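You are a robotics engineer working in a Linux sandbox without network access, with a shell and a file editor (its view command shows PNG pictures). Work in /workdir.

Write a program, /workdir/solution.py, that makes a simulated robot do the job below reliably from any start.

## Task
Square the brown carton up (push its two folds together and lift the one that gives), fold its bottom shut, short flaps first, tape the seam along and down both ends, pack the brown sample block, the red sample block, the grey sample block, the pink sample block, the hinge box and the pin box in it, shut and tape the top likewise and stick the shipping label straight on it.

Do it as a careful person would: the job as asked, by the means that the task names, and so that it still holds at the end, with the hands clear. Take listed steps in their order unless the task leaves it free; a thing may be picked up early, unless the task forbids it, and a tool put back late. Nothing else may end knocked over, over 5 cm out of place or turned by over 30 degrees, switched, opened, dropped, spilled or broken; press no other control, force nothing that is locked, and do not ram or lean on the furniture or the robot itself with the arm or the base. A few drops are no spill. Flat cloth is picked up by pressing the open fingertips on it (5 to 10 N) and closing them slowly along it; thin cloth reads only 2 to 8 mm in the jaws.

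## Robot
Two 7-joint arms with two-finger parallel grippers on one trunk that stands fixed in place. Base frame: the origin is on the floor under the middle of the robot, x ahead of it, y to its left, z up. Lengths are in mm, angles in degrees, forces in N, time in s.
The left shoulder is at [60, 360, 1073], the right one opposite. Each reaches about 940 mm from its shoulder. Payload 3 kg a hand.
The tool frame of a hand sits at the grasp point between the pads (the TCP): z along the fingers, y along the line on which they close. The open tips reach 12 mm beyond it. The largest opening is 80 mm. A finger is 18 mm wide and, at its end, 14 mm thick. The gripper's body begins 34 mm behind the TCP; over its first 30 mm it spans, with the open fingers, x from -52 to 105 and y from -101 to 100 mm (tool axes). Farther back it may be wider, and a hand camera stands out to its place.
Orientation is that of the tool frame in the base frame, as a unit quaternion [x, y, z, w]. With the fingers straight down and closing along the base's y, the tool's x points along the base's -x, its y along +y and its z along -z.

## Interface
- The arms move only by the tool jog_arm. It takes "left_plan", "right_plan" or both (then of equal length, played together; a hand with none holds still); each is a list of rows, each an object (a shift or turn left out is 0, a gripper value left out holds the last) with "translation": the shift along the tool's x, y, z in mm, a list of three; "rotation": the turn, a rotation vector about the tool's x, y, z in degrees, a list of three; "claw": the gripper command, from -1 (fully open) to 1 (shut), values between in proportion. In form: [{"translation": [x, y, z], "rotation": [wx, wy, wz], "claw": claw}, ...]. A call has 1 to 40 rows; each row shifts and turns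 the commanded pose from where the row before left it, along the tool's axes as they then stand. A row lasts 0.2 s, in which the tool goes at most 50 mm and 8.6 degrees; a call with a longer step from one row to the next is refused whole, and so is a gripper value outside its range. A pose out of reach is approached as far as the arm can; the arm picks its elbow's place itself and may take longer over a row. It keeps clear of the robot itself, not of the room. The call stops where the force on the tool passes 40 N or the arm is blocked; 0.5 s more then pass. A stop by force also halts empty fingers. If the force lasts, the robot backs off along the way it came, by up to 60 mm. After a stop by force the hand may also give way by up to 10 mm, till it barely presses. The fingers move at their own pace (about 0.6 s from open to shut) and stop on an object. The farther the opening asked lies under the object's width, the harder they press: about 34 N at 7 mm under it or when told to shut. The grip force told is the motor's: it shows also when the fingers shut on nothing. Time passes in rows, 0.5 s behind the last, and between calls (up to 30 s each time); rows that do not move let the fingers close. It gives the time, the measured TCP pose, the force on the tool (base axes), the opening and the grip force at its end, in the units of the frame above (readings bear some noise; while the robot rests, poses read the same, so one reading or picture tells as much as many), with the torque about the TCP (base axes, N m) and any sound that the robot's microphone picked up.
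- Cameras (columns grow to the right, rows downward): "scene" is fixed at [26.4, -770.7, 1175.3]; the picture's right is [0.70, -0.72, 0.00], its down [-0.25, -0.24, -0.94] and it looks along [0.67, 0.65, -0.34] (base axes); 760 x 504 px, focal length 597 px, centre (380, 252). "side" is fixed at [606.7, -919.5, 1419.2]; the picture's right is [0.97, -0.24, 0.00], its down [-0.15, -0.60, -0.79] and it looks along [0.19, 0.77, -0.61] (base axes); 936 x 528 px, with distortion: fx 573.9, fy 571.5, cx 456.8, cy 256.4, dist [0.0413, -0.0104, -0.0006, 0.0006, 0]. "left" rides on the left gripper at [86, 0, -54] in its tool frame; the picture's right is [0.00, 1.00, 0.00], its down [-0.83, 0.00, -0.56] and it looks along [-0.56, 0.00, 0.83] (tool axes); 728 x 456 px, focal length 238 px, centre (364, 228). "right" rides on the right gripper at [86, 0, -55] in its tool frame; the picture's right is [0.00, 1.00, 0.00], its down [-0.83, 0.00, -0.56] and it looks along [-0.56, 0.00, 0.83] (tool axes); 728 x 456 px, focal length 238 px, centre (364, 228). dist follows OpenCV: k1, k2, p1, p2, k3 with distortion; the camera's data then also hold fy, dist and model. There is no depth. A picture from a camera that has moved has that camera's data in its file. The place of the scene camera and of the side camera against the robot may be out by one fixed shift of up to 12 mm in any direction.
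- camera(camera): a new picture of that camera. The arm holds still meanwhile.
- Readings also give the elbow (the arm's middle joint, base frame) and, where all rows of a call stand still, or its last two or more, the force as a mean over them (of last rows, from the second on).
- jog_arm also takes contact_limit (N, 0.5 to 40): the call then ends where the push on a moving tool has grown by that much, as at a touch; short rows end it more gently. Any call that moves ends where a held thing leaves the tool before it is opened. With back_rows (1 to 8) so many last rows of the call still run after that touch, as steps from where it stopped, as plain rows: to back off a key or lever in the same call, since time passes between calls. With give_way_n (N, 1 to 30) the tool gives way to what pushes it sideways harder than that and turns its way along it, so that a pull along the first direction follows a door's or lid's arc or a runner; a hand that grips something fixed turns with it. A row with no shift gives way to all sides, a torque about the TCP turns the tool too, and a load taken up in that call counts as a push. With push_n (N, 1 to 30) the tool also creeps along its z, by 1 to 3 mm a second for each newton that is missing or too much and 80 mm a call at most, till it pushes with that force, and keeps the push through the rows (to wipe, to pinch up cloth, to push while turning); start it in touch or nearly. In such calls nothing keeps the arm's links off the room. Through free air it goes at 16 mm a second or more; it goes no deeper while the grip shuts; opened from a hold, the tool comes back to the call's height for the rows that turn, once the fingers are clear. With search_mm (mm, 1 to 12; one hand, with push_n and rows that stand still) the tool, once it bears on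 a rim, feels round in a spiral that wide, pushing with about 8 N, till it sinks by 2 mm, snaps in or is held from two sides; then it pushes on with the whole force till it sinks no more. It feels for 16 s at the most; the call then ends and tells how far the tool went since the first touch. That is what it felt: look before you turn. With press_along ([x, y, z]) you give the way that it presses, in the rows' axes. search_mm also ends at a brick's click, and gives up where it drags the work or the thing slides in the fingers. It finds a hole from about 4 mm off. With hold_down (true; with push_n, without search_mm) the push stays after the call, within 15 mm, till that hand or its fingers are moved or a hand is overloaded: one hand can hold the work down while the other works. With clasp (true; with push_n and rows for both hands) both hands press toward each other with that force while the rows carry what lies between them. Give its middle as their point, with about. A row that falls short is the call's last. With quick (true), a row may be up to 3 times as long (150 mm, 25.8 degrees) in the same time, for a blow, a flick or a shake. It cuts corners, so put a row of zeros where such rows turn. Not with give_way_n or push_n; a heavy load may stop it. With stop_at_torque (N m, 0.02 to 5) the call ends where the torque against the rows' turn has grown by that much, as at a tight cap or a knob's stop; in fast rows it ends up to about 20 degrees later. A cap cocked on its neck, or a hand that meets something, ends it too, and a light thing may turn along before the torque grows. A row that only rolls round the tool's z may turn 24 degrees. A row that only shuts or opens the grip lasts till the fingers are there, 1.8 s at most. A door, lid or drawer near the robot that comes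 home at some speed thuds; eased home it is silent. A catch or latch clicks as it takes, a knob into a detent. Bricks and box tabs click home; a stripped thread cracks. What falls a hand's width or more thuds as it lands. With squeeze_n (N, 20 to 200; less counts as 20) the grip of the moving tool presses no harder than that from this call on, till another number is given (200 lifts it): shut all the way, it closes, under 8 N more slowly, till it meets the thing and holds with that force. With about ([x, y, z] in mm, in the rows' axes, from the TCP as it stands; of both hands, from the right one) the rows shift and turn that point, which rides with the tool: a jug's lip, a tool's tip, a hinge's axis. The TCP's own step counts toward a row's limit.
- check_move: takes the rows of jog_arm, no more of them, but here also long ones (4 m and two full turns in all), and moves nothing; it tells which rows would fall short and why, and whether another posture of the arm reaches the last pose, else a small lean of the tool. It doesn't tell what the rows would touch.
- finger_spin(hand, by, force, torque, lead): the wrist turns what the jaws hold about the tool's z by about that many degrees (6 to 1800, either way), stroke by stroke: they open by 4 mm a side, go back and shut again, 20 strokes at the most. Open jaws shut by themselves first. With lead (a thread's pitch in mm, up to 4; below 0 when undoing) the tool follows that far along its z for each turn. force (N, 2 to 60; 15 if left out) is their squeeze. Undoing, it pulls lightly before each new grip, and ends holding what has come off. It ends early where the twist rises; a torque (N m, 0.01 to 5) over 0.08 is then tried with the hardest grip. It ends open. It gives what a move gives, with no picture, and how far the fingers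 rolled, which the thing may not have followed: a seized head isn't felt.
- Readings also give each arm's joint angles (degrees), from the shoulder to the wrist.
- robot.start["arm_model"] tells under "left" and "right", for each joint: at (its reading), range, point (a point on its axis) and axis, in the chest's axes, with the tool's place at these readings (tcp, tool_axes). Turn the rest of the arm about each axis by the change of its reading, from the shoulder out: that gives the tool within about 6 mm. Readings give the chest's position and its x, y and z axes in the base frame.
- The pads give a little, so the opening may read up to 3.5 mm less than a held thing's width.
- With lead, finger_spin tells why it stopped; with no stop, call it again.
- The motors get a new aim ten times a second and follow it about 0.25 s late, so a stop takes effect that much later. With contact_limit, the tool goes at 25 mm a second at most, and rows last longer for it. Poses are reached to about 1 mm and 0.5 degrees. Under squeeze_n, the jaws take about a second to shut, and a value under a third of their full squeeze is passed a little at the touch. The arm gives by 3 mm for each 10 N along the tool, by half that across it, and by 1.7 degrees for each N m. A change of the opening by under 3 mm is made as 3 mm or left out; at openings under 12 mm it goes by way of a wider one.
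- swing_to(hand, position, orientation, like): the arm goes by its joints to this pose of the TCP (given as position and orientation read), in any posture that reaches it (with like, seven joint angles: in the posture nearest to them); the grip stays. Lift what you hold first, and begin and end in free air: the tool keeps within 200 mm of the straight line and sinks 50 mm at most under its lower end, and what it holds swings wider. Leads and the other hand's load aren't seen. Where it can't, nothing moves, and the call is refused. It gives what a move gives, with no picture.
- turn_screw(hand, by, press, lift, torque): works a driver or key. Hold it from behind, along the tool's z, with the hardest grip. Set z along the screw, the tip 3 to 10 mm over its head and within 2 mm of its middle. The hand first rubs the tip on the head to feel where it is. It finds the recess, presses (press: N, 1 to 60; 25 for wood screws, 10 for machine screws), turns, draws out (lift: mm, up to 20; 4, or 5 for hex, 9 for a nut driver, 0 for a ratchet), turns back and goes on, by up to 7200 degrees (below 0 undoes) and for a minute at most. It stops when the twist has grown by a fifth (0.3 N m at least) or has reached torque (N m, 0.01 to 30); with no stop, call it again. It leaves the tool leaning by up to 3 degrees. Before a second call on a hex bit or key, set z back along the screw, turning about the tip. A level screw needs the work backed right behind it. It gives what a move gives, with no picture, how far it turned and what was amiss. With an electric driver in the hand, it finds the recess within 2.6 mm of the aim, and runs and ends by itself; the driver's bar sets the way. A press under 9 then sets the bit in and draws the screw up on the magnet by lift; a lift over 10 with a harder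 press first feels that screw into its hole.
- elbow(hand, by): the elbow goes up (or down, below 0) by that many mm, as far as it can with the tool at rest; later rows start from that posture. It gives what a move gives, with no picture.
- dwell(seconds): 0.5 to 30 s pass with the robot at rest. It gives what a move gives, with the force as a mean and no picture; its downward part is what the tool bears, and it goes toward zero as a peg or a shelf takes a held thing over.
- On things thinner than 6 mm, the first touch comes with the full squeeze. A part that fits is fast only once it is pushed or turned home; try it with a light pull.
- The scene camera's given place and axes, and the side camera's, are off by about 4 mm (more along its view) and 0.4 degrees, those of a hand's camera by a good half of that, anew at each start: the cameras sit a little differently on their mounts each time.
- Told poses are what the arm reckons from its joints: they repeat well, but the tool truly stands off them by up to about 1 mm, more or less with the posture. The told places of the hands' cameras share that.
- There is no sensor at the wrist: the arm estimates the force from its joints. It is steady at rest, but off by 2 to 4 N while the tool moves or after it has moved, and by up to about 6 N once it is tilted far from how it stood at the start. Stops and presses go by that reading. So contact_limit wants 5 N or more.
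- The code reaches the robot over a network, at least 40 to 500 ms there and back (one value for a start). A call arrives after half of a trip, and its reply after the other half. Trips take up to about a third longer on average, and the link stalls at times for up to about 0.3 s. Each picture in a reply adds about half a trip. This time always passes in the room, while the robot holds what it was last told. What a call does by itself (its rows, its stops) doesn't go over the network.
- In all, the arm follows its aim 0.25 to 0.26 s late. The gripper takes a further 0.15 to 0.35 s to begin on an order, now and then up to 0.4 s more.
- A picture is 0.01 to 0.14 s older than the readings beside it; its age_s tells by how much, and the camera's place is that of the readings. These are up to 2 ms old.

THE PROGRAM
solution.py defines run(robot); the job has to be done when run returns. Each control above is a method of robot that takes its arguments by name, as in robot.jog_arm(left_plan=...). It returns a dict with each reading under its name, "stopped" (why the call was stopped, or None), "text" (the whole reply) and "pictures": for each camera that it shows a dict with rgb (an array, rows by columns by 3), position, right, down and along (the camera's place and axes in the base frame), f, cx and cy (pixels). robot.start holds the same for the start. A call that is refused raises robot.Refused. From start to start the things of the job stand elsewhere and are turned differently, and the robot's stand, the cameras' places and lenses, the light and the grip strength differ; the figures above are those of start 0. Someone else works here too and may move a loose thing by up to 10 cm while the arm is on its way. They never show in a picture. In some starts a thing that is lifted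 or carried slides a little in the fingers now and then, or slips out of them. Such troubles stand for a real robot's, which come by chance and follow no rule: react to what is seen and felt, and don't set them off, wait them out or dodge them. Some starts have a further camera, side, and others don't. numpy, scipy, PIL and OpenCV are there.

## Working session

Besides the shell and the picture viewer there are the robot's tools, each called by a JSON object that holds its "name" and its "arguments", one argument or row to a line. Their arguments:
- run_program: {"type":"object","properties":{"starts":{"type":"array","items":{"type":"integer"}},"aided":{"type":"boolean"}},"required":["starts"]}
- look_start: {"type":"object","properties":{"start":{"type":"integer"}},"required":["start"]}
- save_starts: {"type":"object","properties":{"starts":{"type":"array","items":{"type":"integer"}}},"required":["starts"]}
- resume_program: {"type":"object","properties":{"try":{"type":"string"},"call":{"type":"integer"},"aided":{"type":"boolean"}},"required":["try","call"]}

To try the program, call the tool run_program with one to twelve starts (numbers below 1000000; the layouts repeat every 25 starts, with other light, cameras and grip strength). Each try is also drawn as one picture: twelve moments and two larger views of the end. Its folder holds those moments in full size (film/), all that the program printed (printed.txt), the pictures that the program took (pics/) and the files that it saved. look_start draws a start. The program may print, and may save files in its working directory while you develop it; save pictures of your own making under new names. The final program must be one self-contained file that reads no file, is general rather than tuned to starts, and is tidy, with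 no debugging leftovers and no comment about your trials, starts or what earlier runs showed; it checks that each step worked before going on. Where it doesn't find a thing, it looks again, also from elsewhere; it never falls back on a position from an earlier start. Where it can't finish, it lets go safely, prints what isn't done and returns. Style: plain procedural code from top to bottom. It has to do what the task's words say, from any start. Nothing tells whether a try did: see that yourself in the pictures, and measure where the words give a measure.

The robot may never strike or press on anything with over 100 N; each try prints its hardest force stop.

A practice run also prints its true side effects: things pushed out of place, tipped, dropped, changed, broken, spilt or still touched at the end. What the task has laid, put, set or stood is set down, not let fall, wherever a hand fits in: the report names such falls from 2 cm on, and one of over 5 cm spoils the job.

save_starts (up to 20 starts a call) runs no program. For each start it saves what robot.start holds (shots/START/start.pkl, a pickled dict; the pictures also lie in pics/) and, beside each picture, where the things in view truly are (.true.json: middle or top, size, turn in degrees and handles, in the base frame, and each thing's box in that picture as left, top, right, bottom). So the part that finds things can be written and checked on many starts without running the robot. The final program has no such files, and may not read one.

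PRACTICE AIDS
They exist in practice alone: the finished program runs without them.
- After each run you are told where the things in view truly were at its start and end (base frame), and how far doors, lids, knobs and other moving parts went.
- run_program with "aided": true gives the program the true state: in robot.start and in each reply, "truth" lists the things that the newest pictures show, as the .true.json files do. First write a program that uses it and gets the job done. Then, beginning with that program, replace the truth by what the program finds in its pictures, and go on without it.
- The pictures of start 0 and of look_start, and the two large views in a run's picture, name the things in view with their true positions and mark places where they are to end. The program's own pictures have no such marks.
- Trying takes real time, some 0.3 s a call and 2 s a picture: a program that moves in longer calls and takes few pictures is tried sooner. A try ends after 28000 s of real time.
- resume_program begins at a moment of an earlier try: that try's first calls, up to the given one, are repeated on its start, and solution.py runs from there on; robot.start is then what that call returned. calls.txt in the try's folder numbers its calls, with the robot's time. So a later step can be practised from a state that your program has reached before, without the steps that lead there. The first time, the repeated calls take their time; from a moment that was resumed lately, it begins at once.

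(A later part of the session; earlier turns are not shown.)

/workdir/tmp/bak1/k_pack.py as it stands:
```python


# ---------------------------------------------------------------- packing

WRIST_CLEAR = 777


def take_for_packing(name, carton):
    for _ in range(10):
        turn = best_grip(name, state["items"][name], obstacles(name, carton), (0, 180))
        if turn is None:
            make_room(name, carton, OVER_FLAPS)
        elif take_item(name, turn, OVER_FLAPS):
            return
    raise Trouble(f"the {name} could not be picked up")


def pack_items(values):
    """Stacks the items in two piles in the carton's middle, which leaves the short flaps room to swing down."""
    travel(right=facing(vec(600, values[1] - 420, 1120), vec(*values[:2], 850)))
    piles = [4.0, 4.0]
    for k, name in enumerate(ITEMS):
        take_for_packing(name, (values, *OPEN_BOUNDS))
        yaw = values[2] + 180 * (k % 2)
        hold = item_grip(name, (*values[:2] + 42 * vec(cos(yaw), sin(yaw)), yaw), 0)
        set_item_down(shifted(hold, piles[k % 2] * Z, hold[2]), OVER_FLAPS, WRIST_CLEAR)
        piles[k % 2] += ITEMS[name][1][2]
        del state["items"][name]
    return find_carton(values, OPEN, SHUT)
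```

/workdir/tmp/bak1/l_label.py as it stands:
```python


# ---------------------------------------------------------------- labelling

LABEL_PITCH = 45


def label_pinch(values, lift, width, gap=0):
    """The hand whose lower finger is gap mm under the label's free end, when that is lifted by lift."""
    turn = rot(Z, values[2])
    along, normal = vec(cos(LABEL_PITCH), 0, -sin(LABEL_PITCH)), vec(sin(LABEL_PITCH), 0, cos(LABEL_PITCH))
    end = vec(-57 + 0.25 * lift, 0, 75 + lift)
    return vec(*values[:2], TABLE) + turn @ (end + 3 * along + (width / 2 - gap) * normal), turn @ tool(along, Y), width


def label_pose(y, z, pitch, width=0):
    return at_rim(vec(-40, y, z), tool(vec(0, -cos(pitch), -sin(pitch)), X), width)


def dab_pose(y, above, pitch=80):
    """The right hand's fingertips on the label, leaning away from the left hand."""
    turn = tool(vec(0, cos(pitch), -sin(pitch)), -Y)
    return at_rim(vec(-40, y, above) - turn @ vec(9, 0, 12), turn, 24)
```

```bash
cd /workdir; cat src/e_gun.py src/f_items.py
```

```text
# ---------------------------------------------------------------- the tape gun

GUN_PARK = vec(630, -760, 0, 0)
GUN_GRIP = vec(62, 0, 31)


def gun_grip(values):
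    """The grip on the gun that lies at values: from above, on the handle, close to the roll."""
    turn = rot(Z, values[2])
    return vec(*values[:2], TABLE) + turn @ GUN_GRIP, turn @ DOWN


def handle_width():
    """How wide the gun's handle shows in the hand's camera, which changes if the gun swings or slides in the fingers."""
    return (colour_mask(look("right"), "red")[5:40, 230:500] > 0.5).sum(1).mean()


def gun_sits_well():
    return 17 < opening("right") < 24 and abs(handle_width() - state["handle"]) < 0.13 * state["handle"]


def carry_gun(goal, like=None):
    """Takes the gun through free air, gently, since it swings in the fingers at a jolt."""
    move(right=glide("right", goal, like), speed=90, turn=18)


def butt_grips(values, pitches=(0,)):
    """Grips on the end of the gun's handle, with the hand either way round."""
    turn = rot(Z, values[2])
    position = vec(*values[:2], TABLE) + turn @ vec(-42, 0, 28)
    return [(position, turn @ rot(Z, spin) @ rot(Y, pitch) @ DOWN) for pitch in pitches for spin in (0, 180)]


def ease(*holds):
    return min(25, *(leeway("right", hold) for hold in holds))


def find_gun():
    """Looks for the gun from above where it was last, and else from further up."""
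    for attempt in range(8):
        x, y = state["gun"][:2]
        above = (vec(min(x + 30, 60 + np.sqrt(max(750 ** 2 - (y + 360) ** 2, 0))), y, TABLE + 180), DOWN, 50)
        close = attempt % 4 < 2
        travel(right=above if close else (vec(660, -400 - 200 * (attempt % 2), 1050), rot(Y, 15) @ DOWN, 50))
        values, quality = see_gun(look("right"))
        if quality > 0.5:
            moved = np.linalg.norm(values[:2] - (x, y)) > 25
            state["gun"] = values
            if close and not moved:
                return values
    raise Trouble("the tape gun was not found")


def close_on_gun(hold):
    """Comes down on the handle and grips it. Tells whether that worked, and else rises again."""
    travel(right=shifted(hold, 80 * Z, 50))
    move(right=shifted(hold, 35 * Z))
    if not move(right=hold, contact_limit=15):
        grip("right", 0, squeeze_n=200)
        if 17 < opening("right") < 24:
            return True
    let_gun_go()
    return False


def let_gun_go():
    grip("right", 50)
    state["right", "load"] = None
    rise("right", TABLE + 150)


def slide_gun(values):
    """Slides and turns a gun that the arm can't take as it lies toward where it can."""
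    goal = values + vec(*35 * unit(vec(640, -640) - values[:2]), np.clip(np.clip(values[2], -45, 45) - values[2], -40, 40), 0)
    start, end = max(zip(*(butt_grips(place, (0, -14, 20, 40)) for place in (values, goal))), key=lambda holds: ease(*holds))
    if close_on_gun(start):
        move(right=shifted(end, Z), speed=60, turn=20)
        let_gun_go()
        state["gun"] = goal


def turn_gun_over(values, hold):
    """Lets a gun that lies on its back swing down from the fingers, and lays it down toward its other side."""
    turn = rot(Z, 180 - values[2]) @ hold[1]
    if close_on_gun(hold):
        move(right=[shifted(hold, 150 * Z), (vec(620, -680, 1075), hold[1])], speed=100)
        way = [(vec(900 - 320 * sin(angle), -680, TABLE + 31 + 300 * cos(angle)), rot(Y, 0.6 * angle - 54) @ turn) for angle in range(15, 91, 5)]
        travel(right=(vec(620, -680, 1075), turn))
        move(right=[shifted(way[0], 15 * Z), *way], speed=80, turn=25)
        let_gun_go()
        state["gun"] = vec(622, -680, 0, 0)


def take_gun(lift):
    for _ in range(12):
        values = find_gun()
        hold = max(butt_grips(values), key=ease) if values[3] else gun_grip(values)
        if ease(hold) < 20:
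            slide_gun(values)
        elif values[3]:
            turn_gun_over(values, hold)
        elif close_on_gun(hold):
            state.setdefault("gun's place", values)
            state["handle"], state["right", "load"] = handle_width(), values
            move(right=shifted(hold, lift * Z), speed=40)
            if gun_sits_well():
                return
            put_gun(values)
    raise Trouble("the tape gun could not be picked up")


def put_gun(values):
    """Lays the gun down by feel, as it may have slid in the fingers."""
    hold = gun_grip(values)
    if opening("right") > 10:
        carry_gun(shifted(hold, 45 * Z))
    if opening("right") > 10:
        move(right=hold, contact_limit=10, speed=20)
    state["gun"] = values
    let_gun_go()


def carry_gun_off(values):
    """Takes the gun from over the carton to the table, at values."""
    carry_gun(shifted(gun_grip(GUN_PARK), 120 * Z))
    put_gun(values)


def move_gun(goal, lies_well):
    for _ in range(4):
        values = find_gun()
        if lies_well(values) and not values[3]:
            return
        take_gun(45)
        put_gun(goal)
    raise Trouble("the tape gun could not be laid in its place")


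def park_gun():
    """Lays the gun out of the carton's way."""
    move_gun(GUN_PARK, lambda values: values[1] < GUN_PARK[1] + 30)


def put_gun_back():
    place = state["gun's place"]
    move_gun(place, lambda values: np.linalg.norm(values[:2] - place[:2]) < 25 and abs(values[2] - place[2]) < 12)


# ---------------------------------------------------------------- handling the items

PACKING_PLACE = vec(608, -175, 0)
FLAT_BOUNDS, OPEN_BOUNDS = ((-136, -205, 0), (136, 205, 12)), ((-92, -127, 0), (92, 127, 192))

# A way to grip an item is the hand's turn against it, and how far off its middle the fingers are.
PACKING_WAYS = ((0, 15.5), (180, 15.5))
ALL_WAYS = ((0, 0), (180, 0), *PACKING_WAYS, (90, 0), (270, 0))


def stands(name):
    """Whether the item stands on a side or an end, as it may after a slip."""
    return state["sizes"][name] != ITEMS[name][1]


def item_points(name, place):
    return placed([lattice(*item_bounds(state["sizes"][name]))], *place)[0]


def obstacles(name, carton):
    """What stands round an item, each as (place, lower corner, upper corner)."""
    others = [(place, *item_bounds(state["sizes"][other])) for other, place in state["items"].items() if other != name]
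    return others + [(state["label"], (-35, -62, 0), (87, 62, 77)), (state["label"], (-60, -41, 70), (0, 41, 77)), carton]


def clearance(points, boxes):
    gaps = []
    for place, low, high in boxes:
        local = (points - vec(*place[:2], TABLE)) @ rot(Z, place[2])
        gaps.append(np.linalg.norm(np.maximum(np.maximum(low - local, local - high), 0), axis=1).min())
    return min(gaps)


def hand_room(pose, boxes):
    """How far the left hand keeps off the boxes in that pose and above it; 0 if the arm can't take it."""
    points = hand_points(*pose)
    room = clearance(np.vstack([points, points + 40 * Z]), boxes)
    fits = room > 3.5 and points[:, 2].min() > TABLE + 4 and all(reachable("left", shifted(pose, lift * Z)) for lift in (0, 110))
    return room if fits else 0


def gripped_width(name, way):
    return state["sizes"][name][0 if way[0] % 180 else 1]


def item_grip(name, place, way):
    """The left hand's open grip on the item at place."""
    axes = rot(Z, place[2] + way[0])
    position = vec(*place[:2], TABLE + 12 + 0.5 * state["sizes"][name][2]) - way[1] * axes[:, 0]
    return position, axes @ DOWN, min(gripped_width(name, way) + 14, 80)


def grip_room(name, place, boxes, ways):
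    return max(hand_room(item_grip(name, place, way), boxes) for way in ways)


def best_grip(name, boxes, ways):
    """The way to grip the item that suits best, across it and in its middle if possible, or None if none has room."""
    rooms = {way: hand_room(item_grip(name, state["items"][name], way), boxes) for way in ways}
    way = max(ways, key=lambda way: min(rooms[way], 15) * (0.01 if way[0] % 180 else 0.6 if way[1] else 1))
    return way if rooms[way] else None


def on_table(points):
    return points[:, 0].min() > TABLE_FRONT + 10 and points[:, 1].max() < state["table end"] - 10


def best_topple(name, place, boxes):
    """A pose with the fingertips on the edge of the standing item and a shift that tips it over flat, or None."""
    length, width, height = state["sizes"][name]
    for pitch in (0, 20, -14, 40):
        for heading in (place[2] + 90, place[2] - 90):
            fall = vec(cos(heading), sin(heading), 0)
            swept = placed([lattice((0, -length / 2, 0), (width / 2 + height + 10, length / 2, height))], *place[:2], heading)[0]
            for turn in (rot(Z, yaw) @ rot(Y, pitch) @ DOWN for yaw in (heading, heading + 180)):
                tip = min((turn @ vec(x, 0, 12) for x in (-9, 9)), key=lambda edge: edge @ (Z + 0.01 * fall))
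                touch = vec(*place[:2], TABLE + height) + (width / 2 - 9) * fall - tip, turn, 16
                shift = 55 * fall - 9 * Z
                if on_table(swept) and clearance(swept, boxes) > 6 and all(hand_room(shifted(touch, k * shift, 16), boxes) for k in (0, 0.5, 1)):
                    return touch, shift
    return None


def free_place(name, way, boxes, keep_off=None):
    """The nearest place out of the carton's way where the item can be put down and, if possible, be taken for packing."""
    here = state["items"][name][:2]
    spots = [vec(x, y) for x in range(580, 830, 15) for y in range(30, 420, 15) if np.linalg.norm(here - (x, y)) > 10]
    spots.sort(key=lambda spot: np.linalg.norm(spot - here) + 2 * max(np.linalg.norm(spot - shoulder("left")[:2]) - 720, 0))
    if keep_off is not None:
        spots = [spot for spot in spots if np.linalg.norm(spot - keep_off) > max(140, np.linalg.norm(here - keep_off) + 40)]
    later = boxes[:-1] + [(PACKING_PLACE, *OPEN_BOUNDS)]
    for margin, room in ((32, 8), (24, 6), (12, 3), (8, -1)):
        for place in (vec(*spot, yaw) for spot in spots for yaw in (90, 0, 270, 180)):
            points = item_points(name, place)
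            if (on_table(points) and clearance(points, boxes) > margin and grip_room(name, place, boxes, [way]) > margin / 4
                    and (best_topple(name, place, later) if stands(name) else grip_room(name, place, later, PACKING_WAYS) > room)):
                return place
    return None


def touches_on(name):
    """Poses in which both fingertips, or one of the open fingers, rest on the middle of the item."""
    top = vec(*state["items"][name][:2], TABLE + state["sizes"][name][2])
    for aside, width in ((0, 0 if stands(name) else 16), (46, 80), (-46, 80)):
        for pitch in (0, -14, 20, 40):
            for turn in (rot(Z, yaw) @ rot(Y, pitch) @ DOWN for yaw in range(0, 360, 20)):
                yield top + aside * turn[:, 1] + (12 * cos(pitch) + 9 * abs(sin(pitch))) * Z, turn, width


def best_drag(name, boxes):
    """A pose of the fingertips on the item and a shift that brings it where it can be gripped, or None."""
    place = state["items"][name]
    points = item_points(name, place)
    rooms = [(hand_room(touch, boxes), touch) for touch in touches_on(name)]
    touches = [touch for room, touch in sorted(rooms, key=lambda pair: -min(pair[0], 10)) if room][:24]
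    least = min(5, clearance(points, boxes) - 1)
    for length in range(20, 215, 15) if touches else ():
        for shift in (length * vec(cos(heading), sin(heading), 0) for heading in range(0, 360, 15)):
            steps = np.linspace(0 * shift, shift, length // 15 + 2)
            if not on_table(points + shift) or clearance(np.vstack([points + step for step in steps]), boxes) <= max(least, 0):
                continue
            if grip_room(name, place + shift, boxes, ALL_WAYS) > 8:
                for touch in touches:
                    if all(hand_room(shifted(touch, step, touch[2]), boxes) for step in steps[:0:-1]):
                        return touch, shift
    return None


def lies_at(seen, place, slack):
    return np.linalg.norm(seen[:2] - place[:2]) < slack and abs(wrap(seen[2] - place[2], 180)) < slack


def approach_item(name, pose, height):
    """Comes down over the item and looks. Tells whether it still lies there, and else finds all items anew."""
    place, size = state["items"][name], state["sizes"][name]
    for seen_from_afar in (False, True):
        travel(left=raised("left", (*pose[:2], 80), height))
        move(left=shifted(pose, 90 * Z))
        settle("left")
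        seen, quality = see_item_near(look("left"), name, size, place)
        if quality > 0.5 and lies_at(seen, place, 10):
            state["items"][name] = vec(*seen[:2], place[2] + wrap(seen[2] - place[2], 180))
            return True
        if seen_from_afar:
            return True
        find_items()
        if not lies_at(state["items"][name], place, 4) or state["sizes"][name] != size:
            return False
        state["items"][name] = place


def holds_item(name, way):
    return abs(opening("left") + 1 - gripped_width(name, way)) < 4


def set_item_down(hold, height, lowest=TABLE):
    """Sets the held item down by feel, at about the pose hold but not under lowest, lets go and rises to height."""
    move(left=shifted(hold, max(16, lowest + 8 - hold[0][2]) * Z), speed=120)
    settle("left")
    move(left=shifted(hold, max(-5, lowest - hold[0][2]) * Z), contact_limit=6, speed=20)
    grip("left", hold[2])
    state["left", "load"] = None
    move(left=shifted(aim("left"), 30 * Z), speed=80)
    rise("left", height)


def bring_item(name, way, goal, height):
    """Picks the item up and brings it over the pose goal, at height. Tells whether it is then in the hand."""
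    if not approach_item(name, item_grip(name, state["items"][name], way), height):
        return False
    hold = item_grip(name, state["items"][name], way)
    move(left=[shifted(hold, 60 * Z, hold[2]), shifted(hold, 28 * Z)], speed=120)
    if not move(left=hold, contact_limit=7):
        grip("left", 0, squeeze_n=20)
        state["left", "load"] = hold
        move(left=shifted(hold, 15 * Z), speed=40)
        if not holds_item(name, way):
            set_item_down(hold, height)
        rise("left", height)
        if holds_item(name, way) and state["left", "load"]:
            travel(left=raised("left", goal[:2], height))
            settle("left")
            if holds_item(name, way):
                return True
    state["left", "load"] = None
    find_items()
    return False


def carry_item(name, way, place, height):
    goal = item_grip(name, place, way)
    if bring_item(name, way, goal, height):
        set_item_down(goal, height)
        state["items"][name] = place


def drag_item(name, touch, shift, height):
    planned = state["items"][name]
    if approach_item(name, touch, height):
        touch = shifted(touch, vec(*(state["items"][name] - planned)[:2], 0), touch[2])
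        grip("left", touch[2], squeeze_n=200)
        move(left=shifted(touch, 10 * Z), speed=100)
        move(left=shifted(touch, -6 * Z), contact_limit=6, speed=12)
        move(left=[shifted(aim("left"), -1.5 * Z), shifted(aim("left"), shift - 1.5 * Z)], speed=50)
        rise("left", height)
        find_items()


def make_room(name, carton, height):
    """Takes one step toward a good place for the item: lays it flat, carries it, drags it free, or moves a neighbour off."""
    here = state["items"][name][:2]
    for other in sorted(state["items"], key=lambda other: np.linalg.norm(state["items"][other][:2] - here)):
        boxes = obstacles(other, carton)
        topple = stands(other) and best_topple(other, state["items"][other], boxes)
        if topple:
            return drag_item(other, *topple, height)
        way = best_grip(other, boxes, ALL_WAYS)
        place = way and free_place(other, way, boxes, None if other == name else here)
        if place is not None:
            return carry_item(other, way, place, height)
        drag = way is None and best_drag(other, boxes)
        if drag:
            return drag_item(other, *drag, height)
    raise Trouble(f"there is no room to get at the {name}")


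def clear_carton_area():
    """Moves the items that lie where the carton is to be worked on."""
    for _ in range(20):
        in_the_way = [name for name, place in state["items"].items() if item_points(name, place)[:, 1].min() < -22 or stands(name)]
        if not in_the_way:
            return
        make_room(min(in_the_way, key=lambda name: state["items"][name][0]), (state["carton"], *FLAT_BOUNDS), 880)
    raise Trouble("the table could not be cleared for the carton")
```

```bash
cd /workdir; cat src/k_pack.py src/l_label.py src/m_run.py; sed -n 318,340p runs/086_start121/trace.txt | cut -c1-330
```

```text
# ---------------------------------------------------------------- packing

WRIST_OVER_FLAPS = 777


def packing_grip(name):
    """The grip on the item where it belongs: in two piles in the carton's middle, which leaves the short flaps room to swing down."""
    names, values = list(ITEMS), state["carton"]
    k = names.index(name)
    yaw = values[2] + 180 * (k % 2)
    hold = item_grip(name, (*values[:2] + 42 * vec(cos(yaw), sin(yaw)), yaw), PACKING_WAYS[0])
    return shifted(hold, (4 + sum(ITEMS[under][1][2] for under in names[k % 2:k:2])) * Z, hold[2])


def bring_for_packing(name):
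    carton = (state["carton"], *OPEN_BOUNDS)
    for _ in range(12):
        way = None if stands(name) else best_grip(name, obstacles(name, carton), PACKING_WAYS)
        if way is None:
            make_room(name, carton, OVER_FLAPS)
        elif bring_item(name, way, packing_grip(name), OVER_FLAPS):
            return
    raise Trouble(f"the {name} could not be picked up")


def watch_carton():
    """Where the right hand's camera sees the open carton."""
    pic, values = look("right"), state["carton"]
    return fit(lambda place: carton_shape([*place, *values[2:]], SHUT), values[:2], (20, 20), [(pic, colour_mask(pic, "brown"))], (16, 8, 4))[0]


def pack_items():
    """The left hand packs, while the right hand's camera watches that the carton stays where it is."""
    if not carton_is_at(PACKING_PLACE, 7):
        carry_by_flaps(PACKING_PLACE, SHUT)
    values = state["carton"]
    travel(right=facing("right", vec(600, values[1] - 420, 1120), vec(*values[:2], 850)))
    find_items()
    before = watch_carton()
    for name in list(state["items"]):
        bring_for_packing(name)
        if np.linalg.norm(watch_carton() - before) > 6:
            raise Trouble("the carton has been moved")
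        set_item_down(packing_grip(name), OVER_FLAPS, WRIST_OVER_FLAPS)
        del state["items"][name]
    find_carton(values, OPEN, SHUT)


# ---------------------------------------------------------------- labelling

LABEL_PITCH = 45
LABEL_ASIDE = 40
LABELLING_PLACE = vec(628, -318, 35)


def label_pinch(values, lift, width, gap=0):
    """The hand whose lower finger is gap mm under the label's free end, when that is lifted by lift."""
    turn = rot(Z, values[2])
    along, normal = vec(cos(LABEL_PITCH), 0, -sin(LABEL_PITCH)), vec(sin(LABEL_PITCH), 0, cos(LABEL_PITCH))
    end = vec(-57 + 0.25 * lift, 0, 75 + lift)
    return vec(*values[:2], TABLE) + turn @ (end + 3 * along + (width / 2 - gap) * normal), turn @ tool(along, Y), width


def label_pose(y, z, pitch, width=0):
    """The hand that lays the label along the seam, its free end first."""
    return at_rim(vec(-LABEL_ASIDE, y, z), tool(vec(0, -cos(pitch), -sin(pitch)), X), width)


def dab_pose(x, y, above, pitch):
    """A hand's fingertips over the carton's top, leaning away from the hand that lays the label."""
    turn = tool(vec(0, cos(pitch), -sin(pitch)), -Y)
    return at_rim(vec(x, y, above) - turn @ vec(9, 0, 12), turn, 24)


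def carry_to_labelling_place():
    """Brings the carton where it is clear of the feeder and both hands reach its top."""
    carry_between_hands(LABELLING_PLACE, SHUT)
    find_carton((*LABELLING_PLACE, 90), SHUT, SHUT)
    if not carton_is_at(LABELLING_PLACE):
        raise Trouble("the carton slipped while it was carried")


def find_label(hand):
    """Looks for the label on its feeder."""
    for back, height in ((205, 1010), (245, 1050), (225, 980)):
        target = vec(*state["label"][:2], TABLE + 75)
        travel(**{hand: (*facing(hand, target + vec(-back, 60 * SIDE[hand], height - target[2]), target), 80)})
        values, quality = see_label(look(hand))
        if quality > 0.5:
            state["label"] = values
            return values
    raise Trouble("the label was not found on its feeder")


def take_label():
    """Lifts the label's free end on the lower finger, pinches it and draws the label off its feeder."""
    hand, other = HANDS if leeway("left", label_pinch(state["label"], 0, 40, 8)) > 20 else HANDS[::-1]
    state["label hands"] = hand, other
    travel(**{other: REST[other]})
    values = find_label(hand)
    back = rot(Z, values[2]) @ -X
    start = label_pinch(values, 0, 40, 8)
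    travel(**{hand: shifted(start, 20 * back + 150 * Z, 40)})
    move(**{hand: shifted(start, 20 * back + 10 * Z)}, speed=120)
    settle(hand)
    move(**{hand: start}, speed=40)
    move(**{hand: [label_pinch(values, *step) for step in ((0, 40), (10, 36), (20, 26), (27, 12), (30, 0))]}, speed=20, squeeze_n=200)
    grip(hand, 0)
    move(**{hand: [shifted(aim(hand), 15 * back + 50 * Z), shifted(aim(hand), 50 * back + 150 * Z)]}, speed=80)
    seen, quality = see_label(look(hand))
    if quality > 0.5 and np.linalg.norm(seen[:2] - values[:2]) < 40:
        raise Trouble("the label stayed on its feeder")


def lay_label():
    """Lays the label on the carton, and pins it with the other hand while the glued finger pulls free."""
    hand, other = state["label hands"]
    values = state["carton"]
    set_rim(values[:4] + (0, 0, 180 * (hand == "right"), 0), SHUT)
    travel(**{hand: label_pose(5, 140, 45)})
    travel(**{other: dab_pose(-LABEL_ASIDE, -130, 110, 60)})
    settle(*HANDS)
    seen, _ = see_carton([look(other)], values, SHUT, SHUT)
    if np.linalg.norm(seen[:2] - values[:2]) > 12:
        raise Trouble("the carton has been moved")
    move(**{hand: [label_pose(*step) for step in ((5, 90, 45), (12, 80, 45), (28, 58, 45), (38, 38, 47), (42, 28, 48))]}, speed=40)
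    move(**{other: [dab_pose(-LABEL_ASIDE, -75, 25, 60), dab_pose(-LABEL_ASIDE, -42, 12, 60)]}, speed=80)
    move(**{other: dab_pose(-LABEL_ASIDE, -42, -6, 60)}, contact_limit=6, speed=15)
    move(**{other: shifted(aim(other), -3 * Z)})
    move(**{hand: label_pose(42, 32, 48, 12)})
    move(**{hand: label_pose(80, 32, 48)[:2]}, speed=15)
    move(**{hand: label_pose(110, 160, 48, 12)}, speed=120)
    move(**{other: dab_pose(-LABEL_ASIDE, -60, 160, 60)}, speed=120)


def find_label_on_carton():
    """Where the label lies in the frame of the carton's top, and how far it is turned against the seam."""
    values = find_carton(state["carton"], SHUT, SHUT)
    set_rim(values, SHUT)
    area = (values[0] - 170, values[0] + 170, values[1] - 170, values[1] + 170)
    seen = best_of(lambda pic: see_label(pic, 106, area), state["views"], "the label on the carton")
    return (*(vec(*(seen[:2] - values[:2]), 0) @ state["rim"][1])[:2], wrap(seen[2] - values[2] - 90, 180))


def press_label():
    """Dabs the label down from end to end."""
    x, y, _ = find_label_on_carton()
    travel(REST["left"], dab_pose(x, y - 50, 120, 80))
    move(right=dab_pose(x, y - 50, 14, 80), speed=120)
    settle("right")
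    move(right=dab_pose(x, y - 50, -6, 80), contact_limit=6, speed=15)
    top = aim("right")[0][2] - dab_pose(x, y, 0, 80)[0][2]
    move(right=[dab_pose(x, y + along, top + above, 80) for along in range(-50, 51, 14) for above in (6, -3, -3, 6)], speed=30)
    rise("right", 1000)
    x, y, turn = find_label_on_carton()
    if abs(turn) > 6 or abs(x) > 52 or abs(y) > 65:
        raise Trouble("the label does not lie straight on the carton's top")


# ---------------------------------------------------------------- the job

def back_off():
    """Lifts the hands clear, and puts back the gun or the item that they hold."""
    for hand in (*HANDS, "left"):
        position, turn = aim(hand)
        within_reach = [z for z in range(900, 1081, 20) if leeway(hand, (vec(*position[:2], z), turn)) > 25]
        try:
            if state[hand, "load"] is None and 1 < opening(hand) < 27:
                grip(hand, 30)
            rise(hand, max(within_reach, default=0), speed=100)
        except Trouble as trouble:
            print(f"backing off: {trouble}")
    settle(*HANDS)
    if state["left", "load"] is not None:
        travel(left=shifted(state["left", "load"], 230 * Z))
        set_item_down(state["left", "load"], OVER_FLAPS)
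    if state["right", "load"] is not None:
        carry_gun_off(GUN_PARK)


def persist(step, *args):
    """Does a step. If it goes wrong, backs off, looks for the carton again and tries anew."""
    for attempt in range(4):
        try:
            if attempt and state["shape"]:
                find_carton(state["carton"], *state["shape"])
            return step(*args)
        except Trouble as trouble:
            print(f"{step.__name__}: {trouble}")
            back_off()
    raise Trouble("it went wrong four times")


STEPS = (("find the things", survey),
         ("clear the carton's place", clear_carton_area),
         ("lay the tape gun aside", park_gun),
         ("open the carton", open_carton),
         ("stand it on end", stand_carton),
         ("square it up", square_carton),
         ("fold the bottom's short flaps", fold_short_flaps, OPEN),
         ("fold the bottom's long flaps", fold_long_flaps, OPEN),
         ("tape the bottom", tape_seam, OPEN),
         ("lay the tape gun aside again", park_gun),
         ("turn the carton over", turn_carton_over),
         ("pack it", pack_items),
         ("carry it to the taping place", carry_by_flaps, TAPING_PLACE, SHUT),
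         ("fold the top's short flaps", fold_short_flaps, SHUT),
         ("fold the top's long flaps", fold_long_flaps, SHUT),
         ("tape the top", tape_seam, SHUT),
         ("carry it to the labelling place", carry_to_labelling_place),
         ("take the label", take_label),
         ("lay it on the carton", lay_label),
         ("press it down", press_label),
         ("put the tape gun back", put_gun_back))


def run(robot):
    state.clear()
    state.update(robot=robot, now=dict(robot.start), heard="", shape=None)
    for hand in HANDS:
        state[hand, "aim"], state[hand, "load"] = measured(hand), None
    for k, (_, *step) in enumerate(STEPS):
        try:
            persist(*step)
        except (Trouble, robot.Refused) as trouble:
            print(f"Stopped, because {trouble}. Not done: {', '.join(what for what, *_ in STEPS[k:])}.")
            return
    print("The carton is packed, taped and labelled.")
381 774.2 set_item_down [635, -175, 832] F[0.4, -1.1, 0.8] T[0.17, 0.09, 0.15] o44.2 q[41, 63, 3, 55, -3, 62, 44]  
382 775.4 settle   
383 777.5 set_item_down [635, -175, 816] F[1.8, 0.4, 0.4] T[-0.02, 0.24, 0.18] o44.2 q[41, 64, 3, 55, -3, 61, 44] stopped in row 6 (left hand): the force on the tool changed by as much as was asked; the c 
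384 778.8 set_item_down [635, -175, 816] F[1.4, 0.5, 1.1] T[-0.03, 0.22, 0.19] o59.1 q[41, 64, 3, 55, -3, 61, 44]  
385 779.9 set_item_down [634, -175, 846] F[0.5, -1.0, 0.3] T[0.27, 0.24, 0.06] o59.1 q[41, 61, 3, 56, -3, 63, 44]  
386 781.4 set_item_down [635, -175, 990] F[0.5, 0.5, 1.1] T[0.0, 0.13, 0.24] o59.1 q[41, 54, 3, 48, -2, 78, 44]  
387 787.6 approach_item [881, 183, 991] F[0.3, 0.4, -0.4] T[0.11, 0.02, 0.03] o80.0 q[7, 50, 1, 64, 41, 48, 104]  
388 789.1 approach_item [881, 184, 878] F[1.7, -0.5, -0.3] T[0.1, 0.22, 0.06] o80.0 q[6, 59, 4, 63, 44, 41, 97]  
389 790.3 settle   
391 792.1 drag_item [880, 184, 878] F[1.7, -0.3, 0.2] T[0.12, 0.22, 0.05] o15.6 q[6, 59, 4, 63, 44, 41, 97]  
392 793.8 drag_item [878, 183, 797] F[2.3, 1.7, 1.9] T[-0.04, 0.39, 0.0] o15.6 q[5, 68, 6, 59, 46, 37, 93]  
393 796.1 drag_item [878, 184, 787] F[1.3, 0.3, 2.4] T[0.16, 0.22, 0.1] o15.5 q[5, 70, 6, 57, 46, 37, 93] stopped in row 7 (left hand): the force on the tool changed by as much as was asked; the c 
394 798.0 drag_item [843, 218, 787] F[1.8, -1.8, 4.7] T[0.24, 0.13, 0.12] o15.5 q[1, 60, 10, 74, 50, 32, 83]  
395 799.9 drag_item [842, 219, 989] F[0.0, 0.5, 0.6] T[0.06, 0.11, 0.08] o15.6 q[2, 40, 4, 80, 44, 44, 97]  
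396 805.0 pictures [670, 109, 1029] F[0.7, -0.7, 2.5] T[0.28, 0.08, 0.06] o79.8 q[13, 27, 11, 87, -2, 74, 23]  
398 808.5 approach_item [833, 222, 989] F[-0.5, -1.5, 1.6] T[0.29, -0.07, 0.11] o79.8 q[3, 55, 14, 48, -12, 79, -46]  
399 810.1 approach_item [843, 220, 857] F[0.4, -0.5, 1.5] T[0.07, 0.12, 0.12] o79.8 q[4, 65, 13, 48, -12, 68, -45]  
400 811.3 settle   
402 813.2 bring_item [844, 218, 797] F[1.0, -0.9, 2.1] T[0.09, 0.15, 0.15] o79.8 q[5, 73, 12, 43, -13, 66, -46]  
403 815.0 bring_item [843, 218, 768] F[0.0, 0.2, 1.7] T[0.06, 0.09, 0.23] o79.8 q[6, 77, 12, 38, -13, 65, -47]  
404 816.8 bring_item [844, 218, 768] F[-0.1, -0.1, 1.6] T[0.11, 0.07, 0.2] o70.6 q[6, 77, 12, 38, -13, 65, -47]  
405 817.8 bring_item [844, 219, 783] F[0.6, -0.3, -0.1] T[0.17, 0.14, 0.2] o70.3 q[5, 75, 12, 41, -13, 65, -47]  
406 819.8 bring_item [834, 220, 990] F[0.4, -0.2, -0.6] T[0.11, 0.14, 0.11] o70.3 q[4, 56, 13, 46, -11, 80, -47]  
```

```bash
cd /workdir; grep -n -B14 -A10 "passed its" runs/086_start121/trace.txt | cut -c1-420; cat runs/086_start121/printed.txt | head -30; ls runs/086_start23/pics | head -20; cat runs/086_start23/printed.txt | head
```

```text
262-314 665.9 bring_item [583, -174, 990] F[0.9, 0.6, 0.5] T[0.11, 0.11, 0.2] o47.5 q[27, 45, 29, 68, -21, 72, -125]  
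263-315 667.1 settle   
264-317 669.8 set_item_down [583, -174, 805] F[1.5, -0.5, 1.9] T[0.19, 0.11, 0.13] o47.5 q[29, 59, 24, 72, -26, 55, -122]  
265-318 671.0 settle   
266-319 673.2 set_item_down [582, -175, 789] F[0.6, -0.9, 0.7] T[0.26, 0.14, 0.23] o47.5 q[29, 60, 24, 71, -26, 54, -122] stopped in row 6 (left hand): the force on the tool changed by as much as was asked; the c 
267-320 674.5 set_item_down [582, -174, 789] F[1.4, 0.8, 1.5] T[0.14, 0.22, 0.21] o62.5 q[29, 60, 24, 72, -26, 53, -122]  
268-321 675.6 set_item_down [582, -174, 819] F[0.4, 0.5, 1.6] T[0.1, 0.01, 0.1] o62.5 q[28, 57, 25, 73, -26, 55, -122]  
269-322 677.3 set_item_down [582, -175, 990] F[1.4, 0.4, 1.6] T[0.01, 0.09, 0.16] o62.5 q[27, 45, 29, 69, -21, 71, -125]  
270-323 683.4 approach_item [762, 46, 990] F[1.0, -1.0, 3.1] T[0.26, 0.23, 0.17] o80.0 q[33, 40, -10, 75, -4, 56, 49]  
271-324 684.6 approach_item [761, 46, 877] F[-0.1, 0.1, 2.9] T[0.05, 0.13, 0.13] o80.0 q[33, 48, -10, 79, -5, 44, 50]  
272-325 685.9 settle   
273-327 687.7 drag_item [761, 46, 876] F[-0.4, 0.6, 2.5] T[0.01, 0.07, 0.14] o15.7 q[33, 48, -10, 79, -5, 44, 50]  
274-328 689.4 drag_item [762, 44, 796] F[0.9, 0.3, 1.8] T[-0.05, 0.2, 0.22] o15.7 q[32, 56, -9, 76, -4, 38, 51]  
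275-329 691.5 drag_item [762, 44, 786] F[1.3, -1.1, 2.7] T[0.15, 0.27, 0.19] o15.7 q[32, 58, -9, 76, -4, 37, 51] stopped in row 7 (left hand): the force on the tool changed by as much as was asked; the c 
276:330 692.7 drag_item [760, 44, 786] F[0.9, -0.2, 1.9] T[0.08, 0.21, 0.14] o15.7 q[32, 57, -9, 76, -4, 37, 51] stopped in row 3 (left hand): the force on the tool passed its limit at 40 N (the readings 
277-331 694.0 back_off [760, 44, 786] F[0.6, 0.0, 2.8] T[0.04, 0.22, 0.13] o29.6 q[32, 57, -9, 76, -4, 37, 51]  
278-332 697.9 back_off [760, 45, 1080] F[0.9, -0.8, 1.5] T[0.16, 0.16, 0.14] o29.6 q[33, 36, -10, 68, -5, 66, 47]  
279-333 699.1 settle   
280-334 703.4 find_carton [602, 58, 1056] F[2.0, 0.1, 1.2] T[0.18, 0.31, 0.14] o29.6 q[12, 10, 14, 111, 16, 52, -72] | [602, -407, 1056] F[-1.3, -0.7, 0.2] T[0.04, -0.02, -0.14] o43.9 q[-30, 2, 20, 119, 19, 63, -107]  
281-337 706.3 pack_items [601, -495, 1103] F[-0.9, 0.0, 0.4] T[0.12, 0.15, -0.17] o43.9 q[-36, 5, 15, 108, 21, 77, -116]  
282-338 709.8 pictures [670, 110, 1030] F[1.4, -1.1, 0.3] T[0.27, 0.16, 0.08] o80.0 q[22, 26, 0, 87, 3, 74, 20]  
283-341 712.7 approach_item [762, 45, 990] F[1.3, 0.0, 1.4] T[0.02, 0.05, 0.12] o80.0 q[31, 40, -7, 75, -7, 56, 49]  
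284-342 714.1 approach_item [762, 46, 876] F[0.2, -0.4, 1.2] T[0.18, 0.08, 0.12] o80.0 q[31, 48, -7, 78, -7, 45, 51]  
285-343 715.3 settle   
286-345 717.2 drag_item [762, 46, 876] F[0.2, -0.6, 1.7] T[0.21, 0.08, 0.12] o16.2 q[31, 48, -7, 78, -7, 45, 51]  
[162 358s] whole True [0, 2, 0, 4, 0] 173.3
pack_items: stopped in row 3 (left hand): the force on the tool passed its limit at 40 N (the readings are from after the stop); the commanded pose is now the measured one
[530 1093s] whole True [0, 0, 0, 4, 0] 173.4
The carton is packed, taped and labelled.
[595 1226s] press_label@576 put_gun_back@595 label [-41.8  -4.2  -0.4] thuds []
000_left.json
000_left.png
000_right.json
000_right.png
000_scene.json
000_scene.png
000_side.json
000_side.png
002_left.json
002_left.png
003_right.json
003_right.png
005_left.json
005_left.png
006_right.json
006_right.png
009_left.json
009_left.png
010_right.json
010_right.png
survey: the label was not found
[201 390s] whole True [0, 0, 0, 2, 0] 169.8
[480 921s] whole True [0, 0, 0, 4, 0] 170.3
The carton is packed, taped and labelled.
[528 1018s] press_label@526 put_gun_back@528 label [-40.9  -1.4  -0.2] thuds []
```

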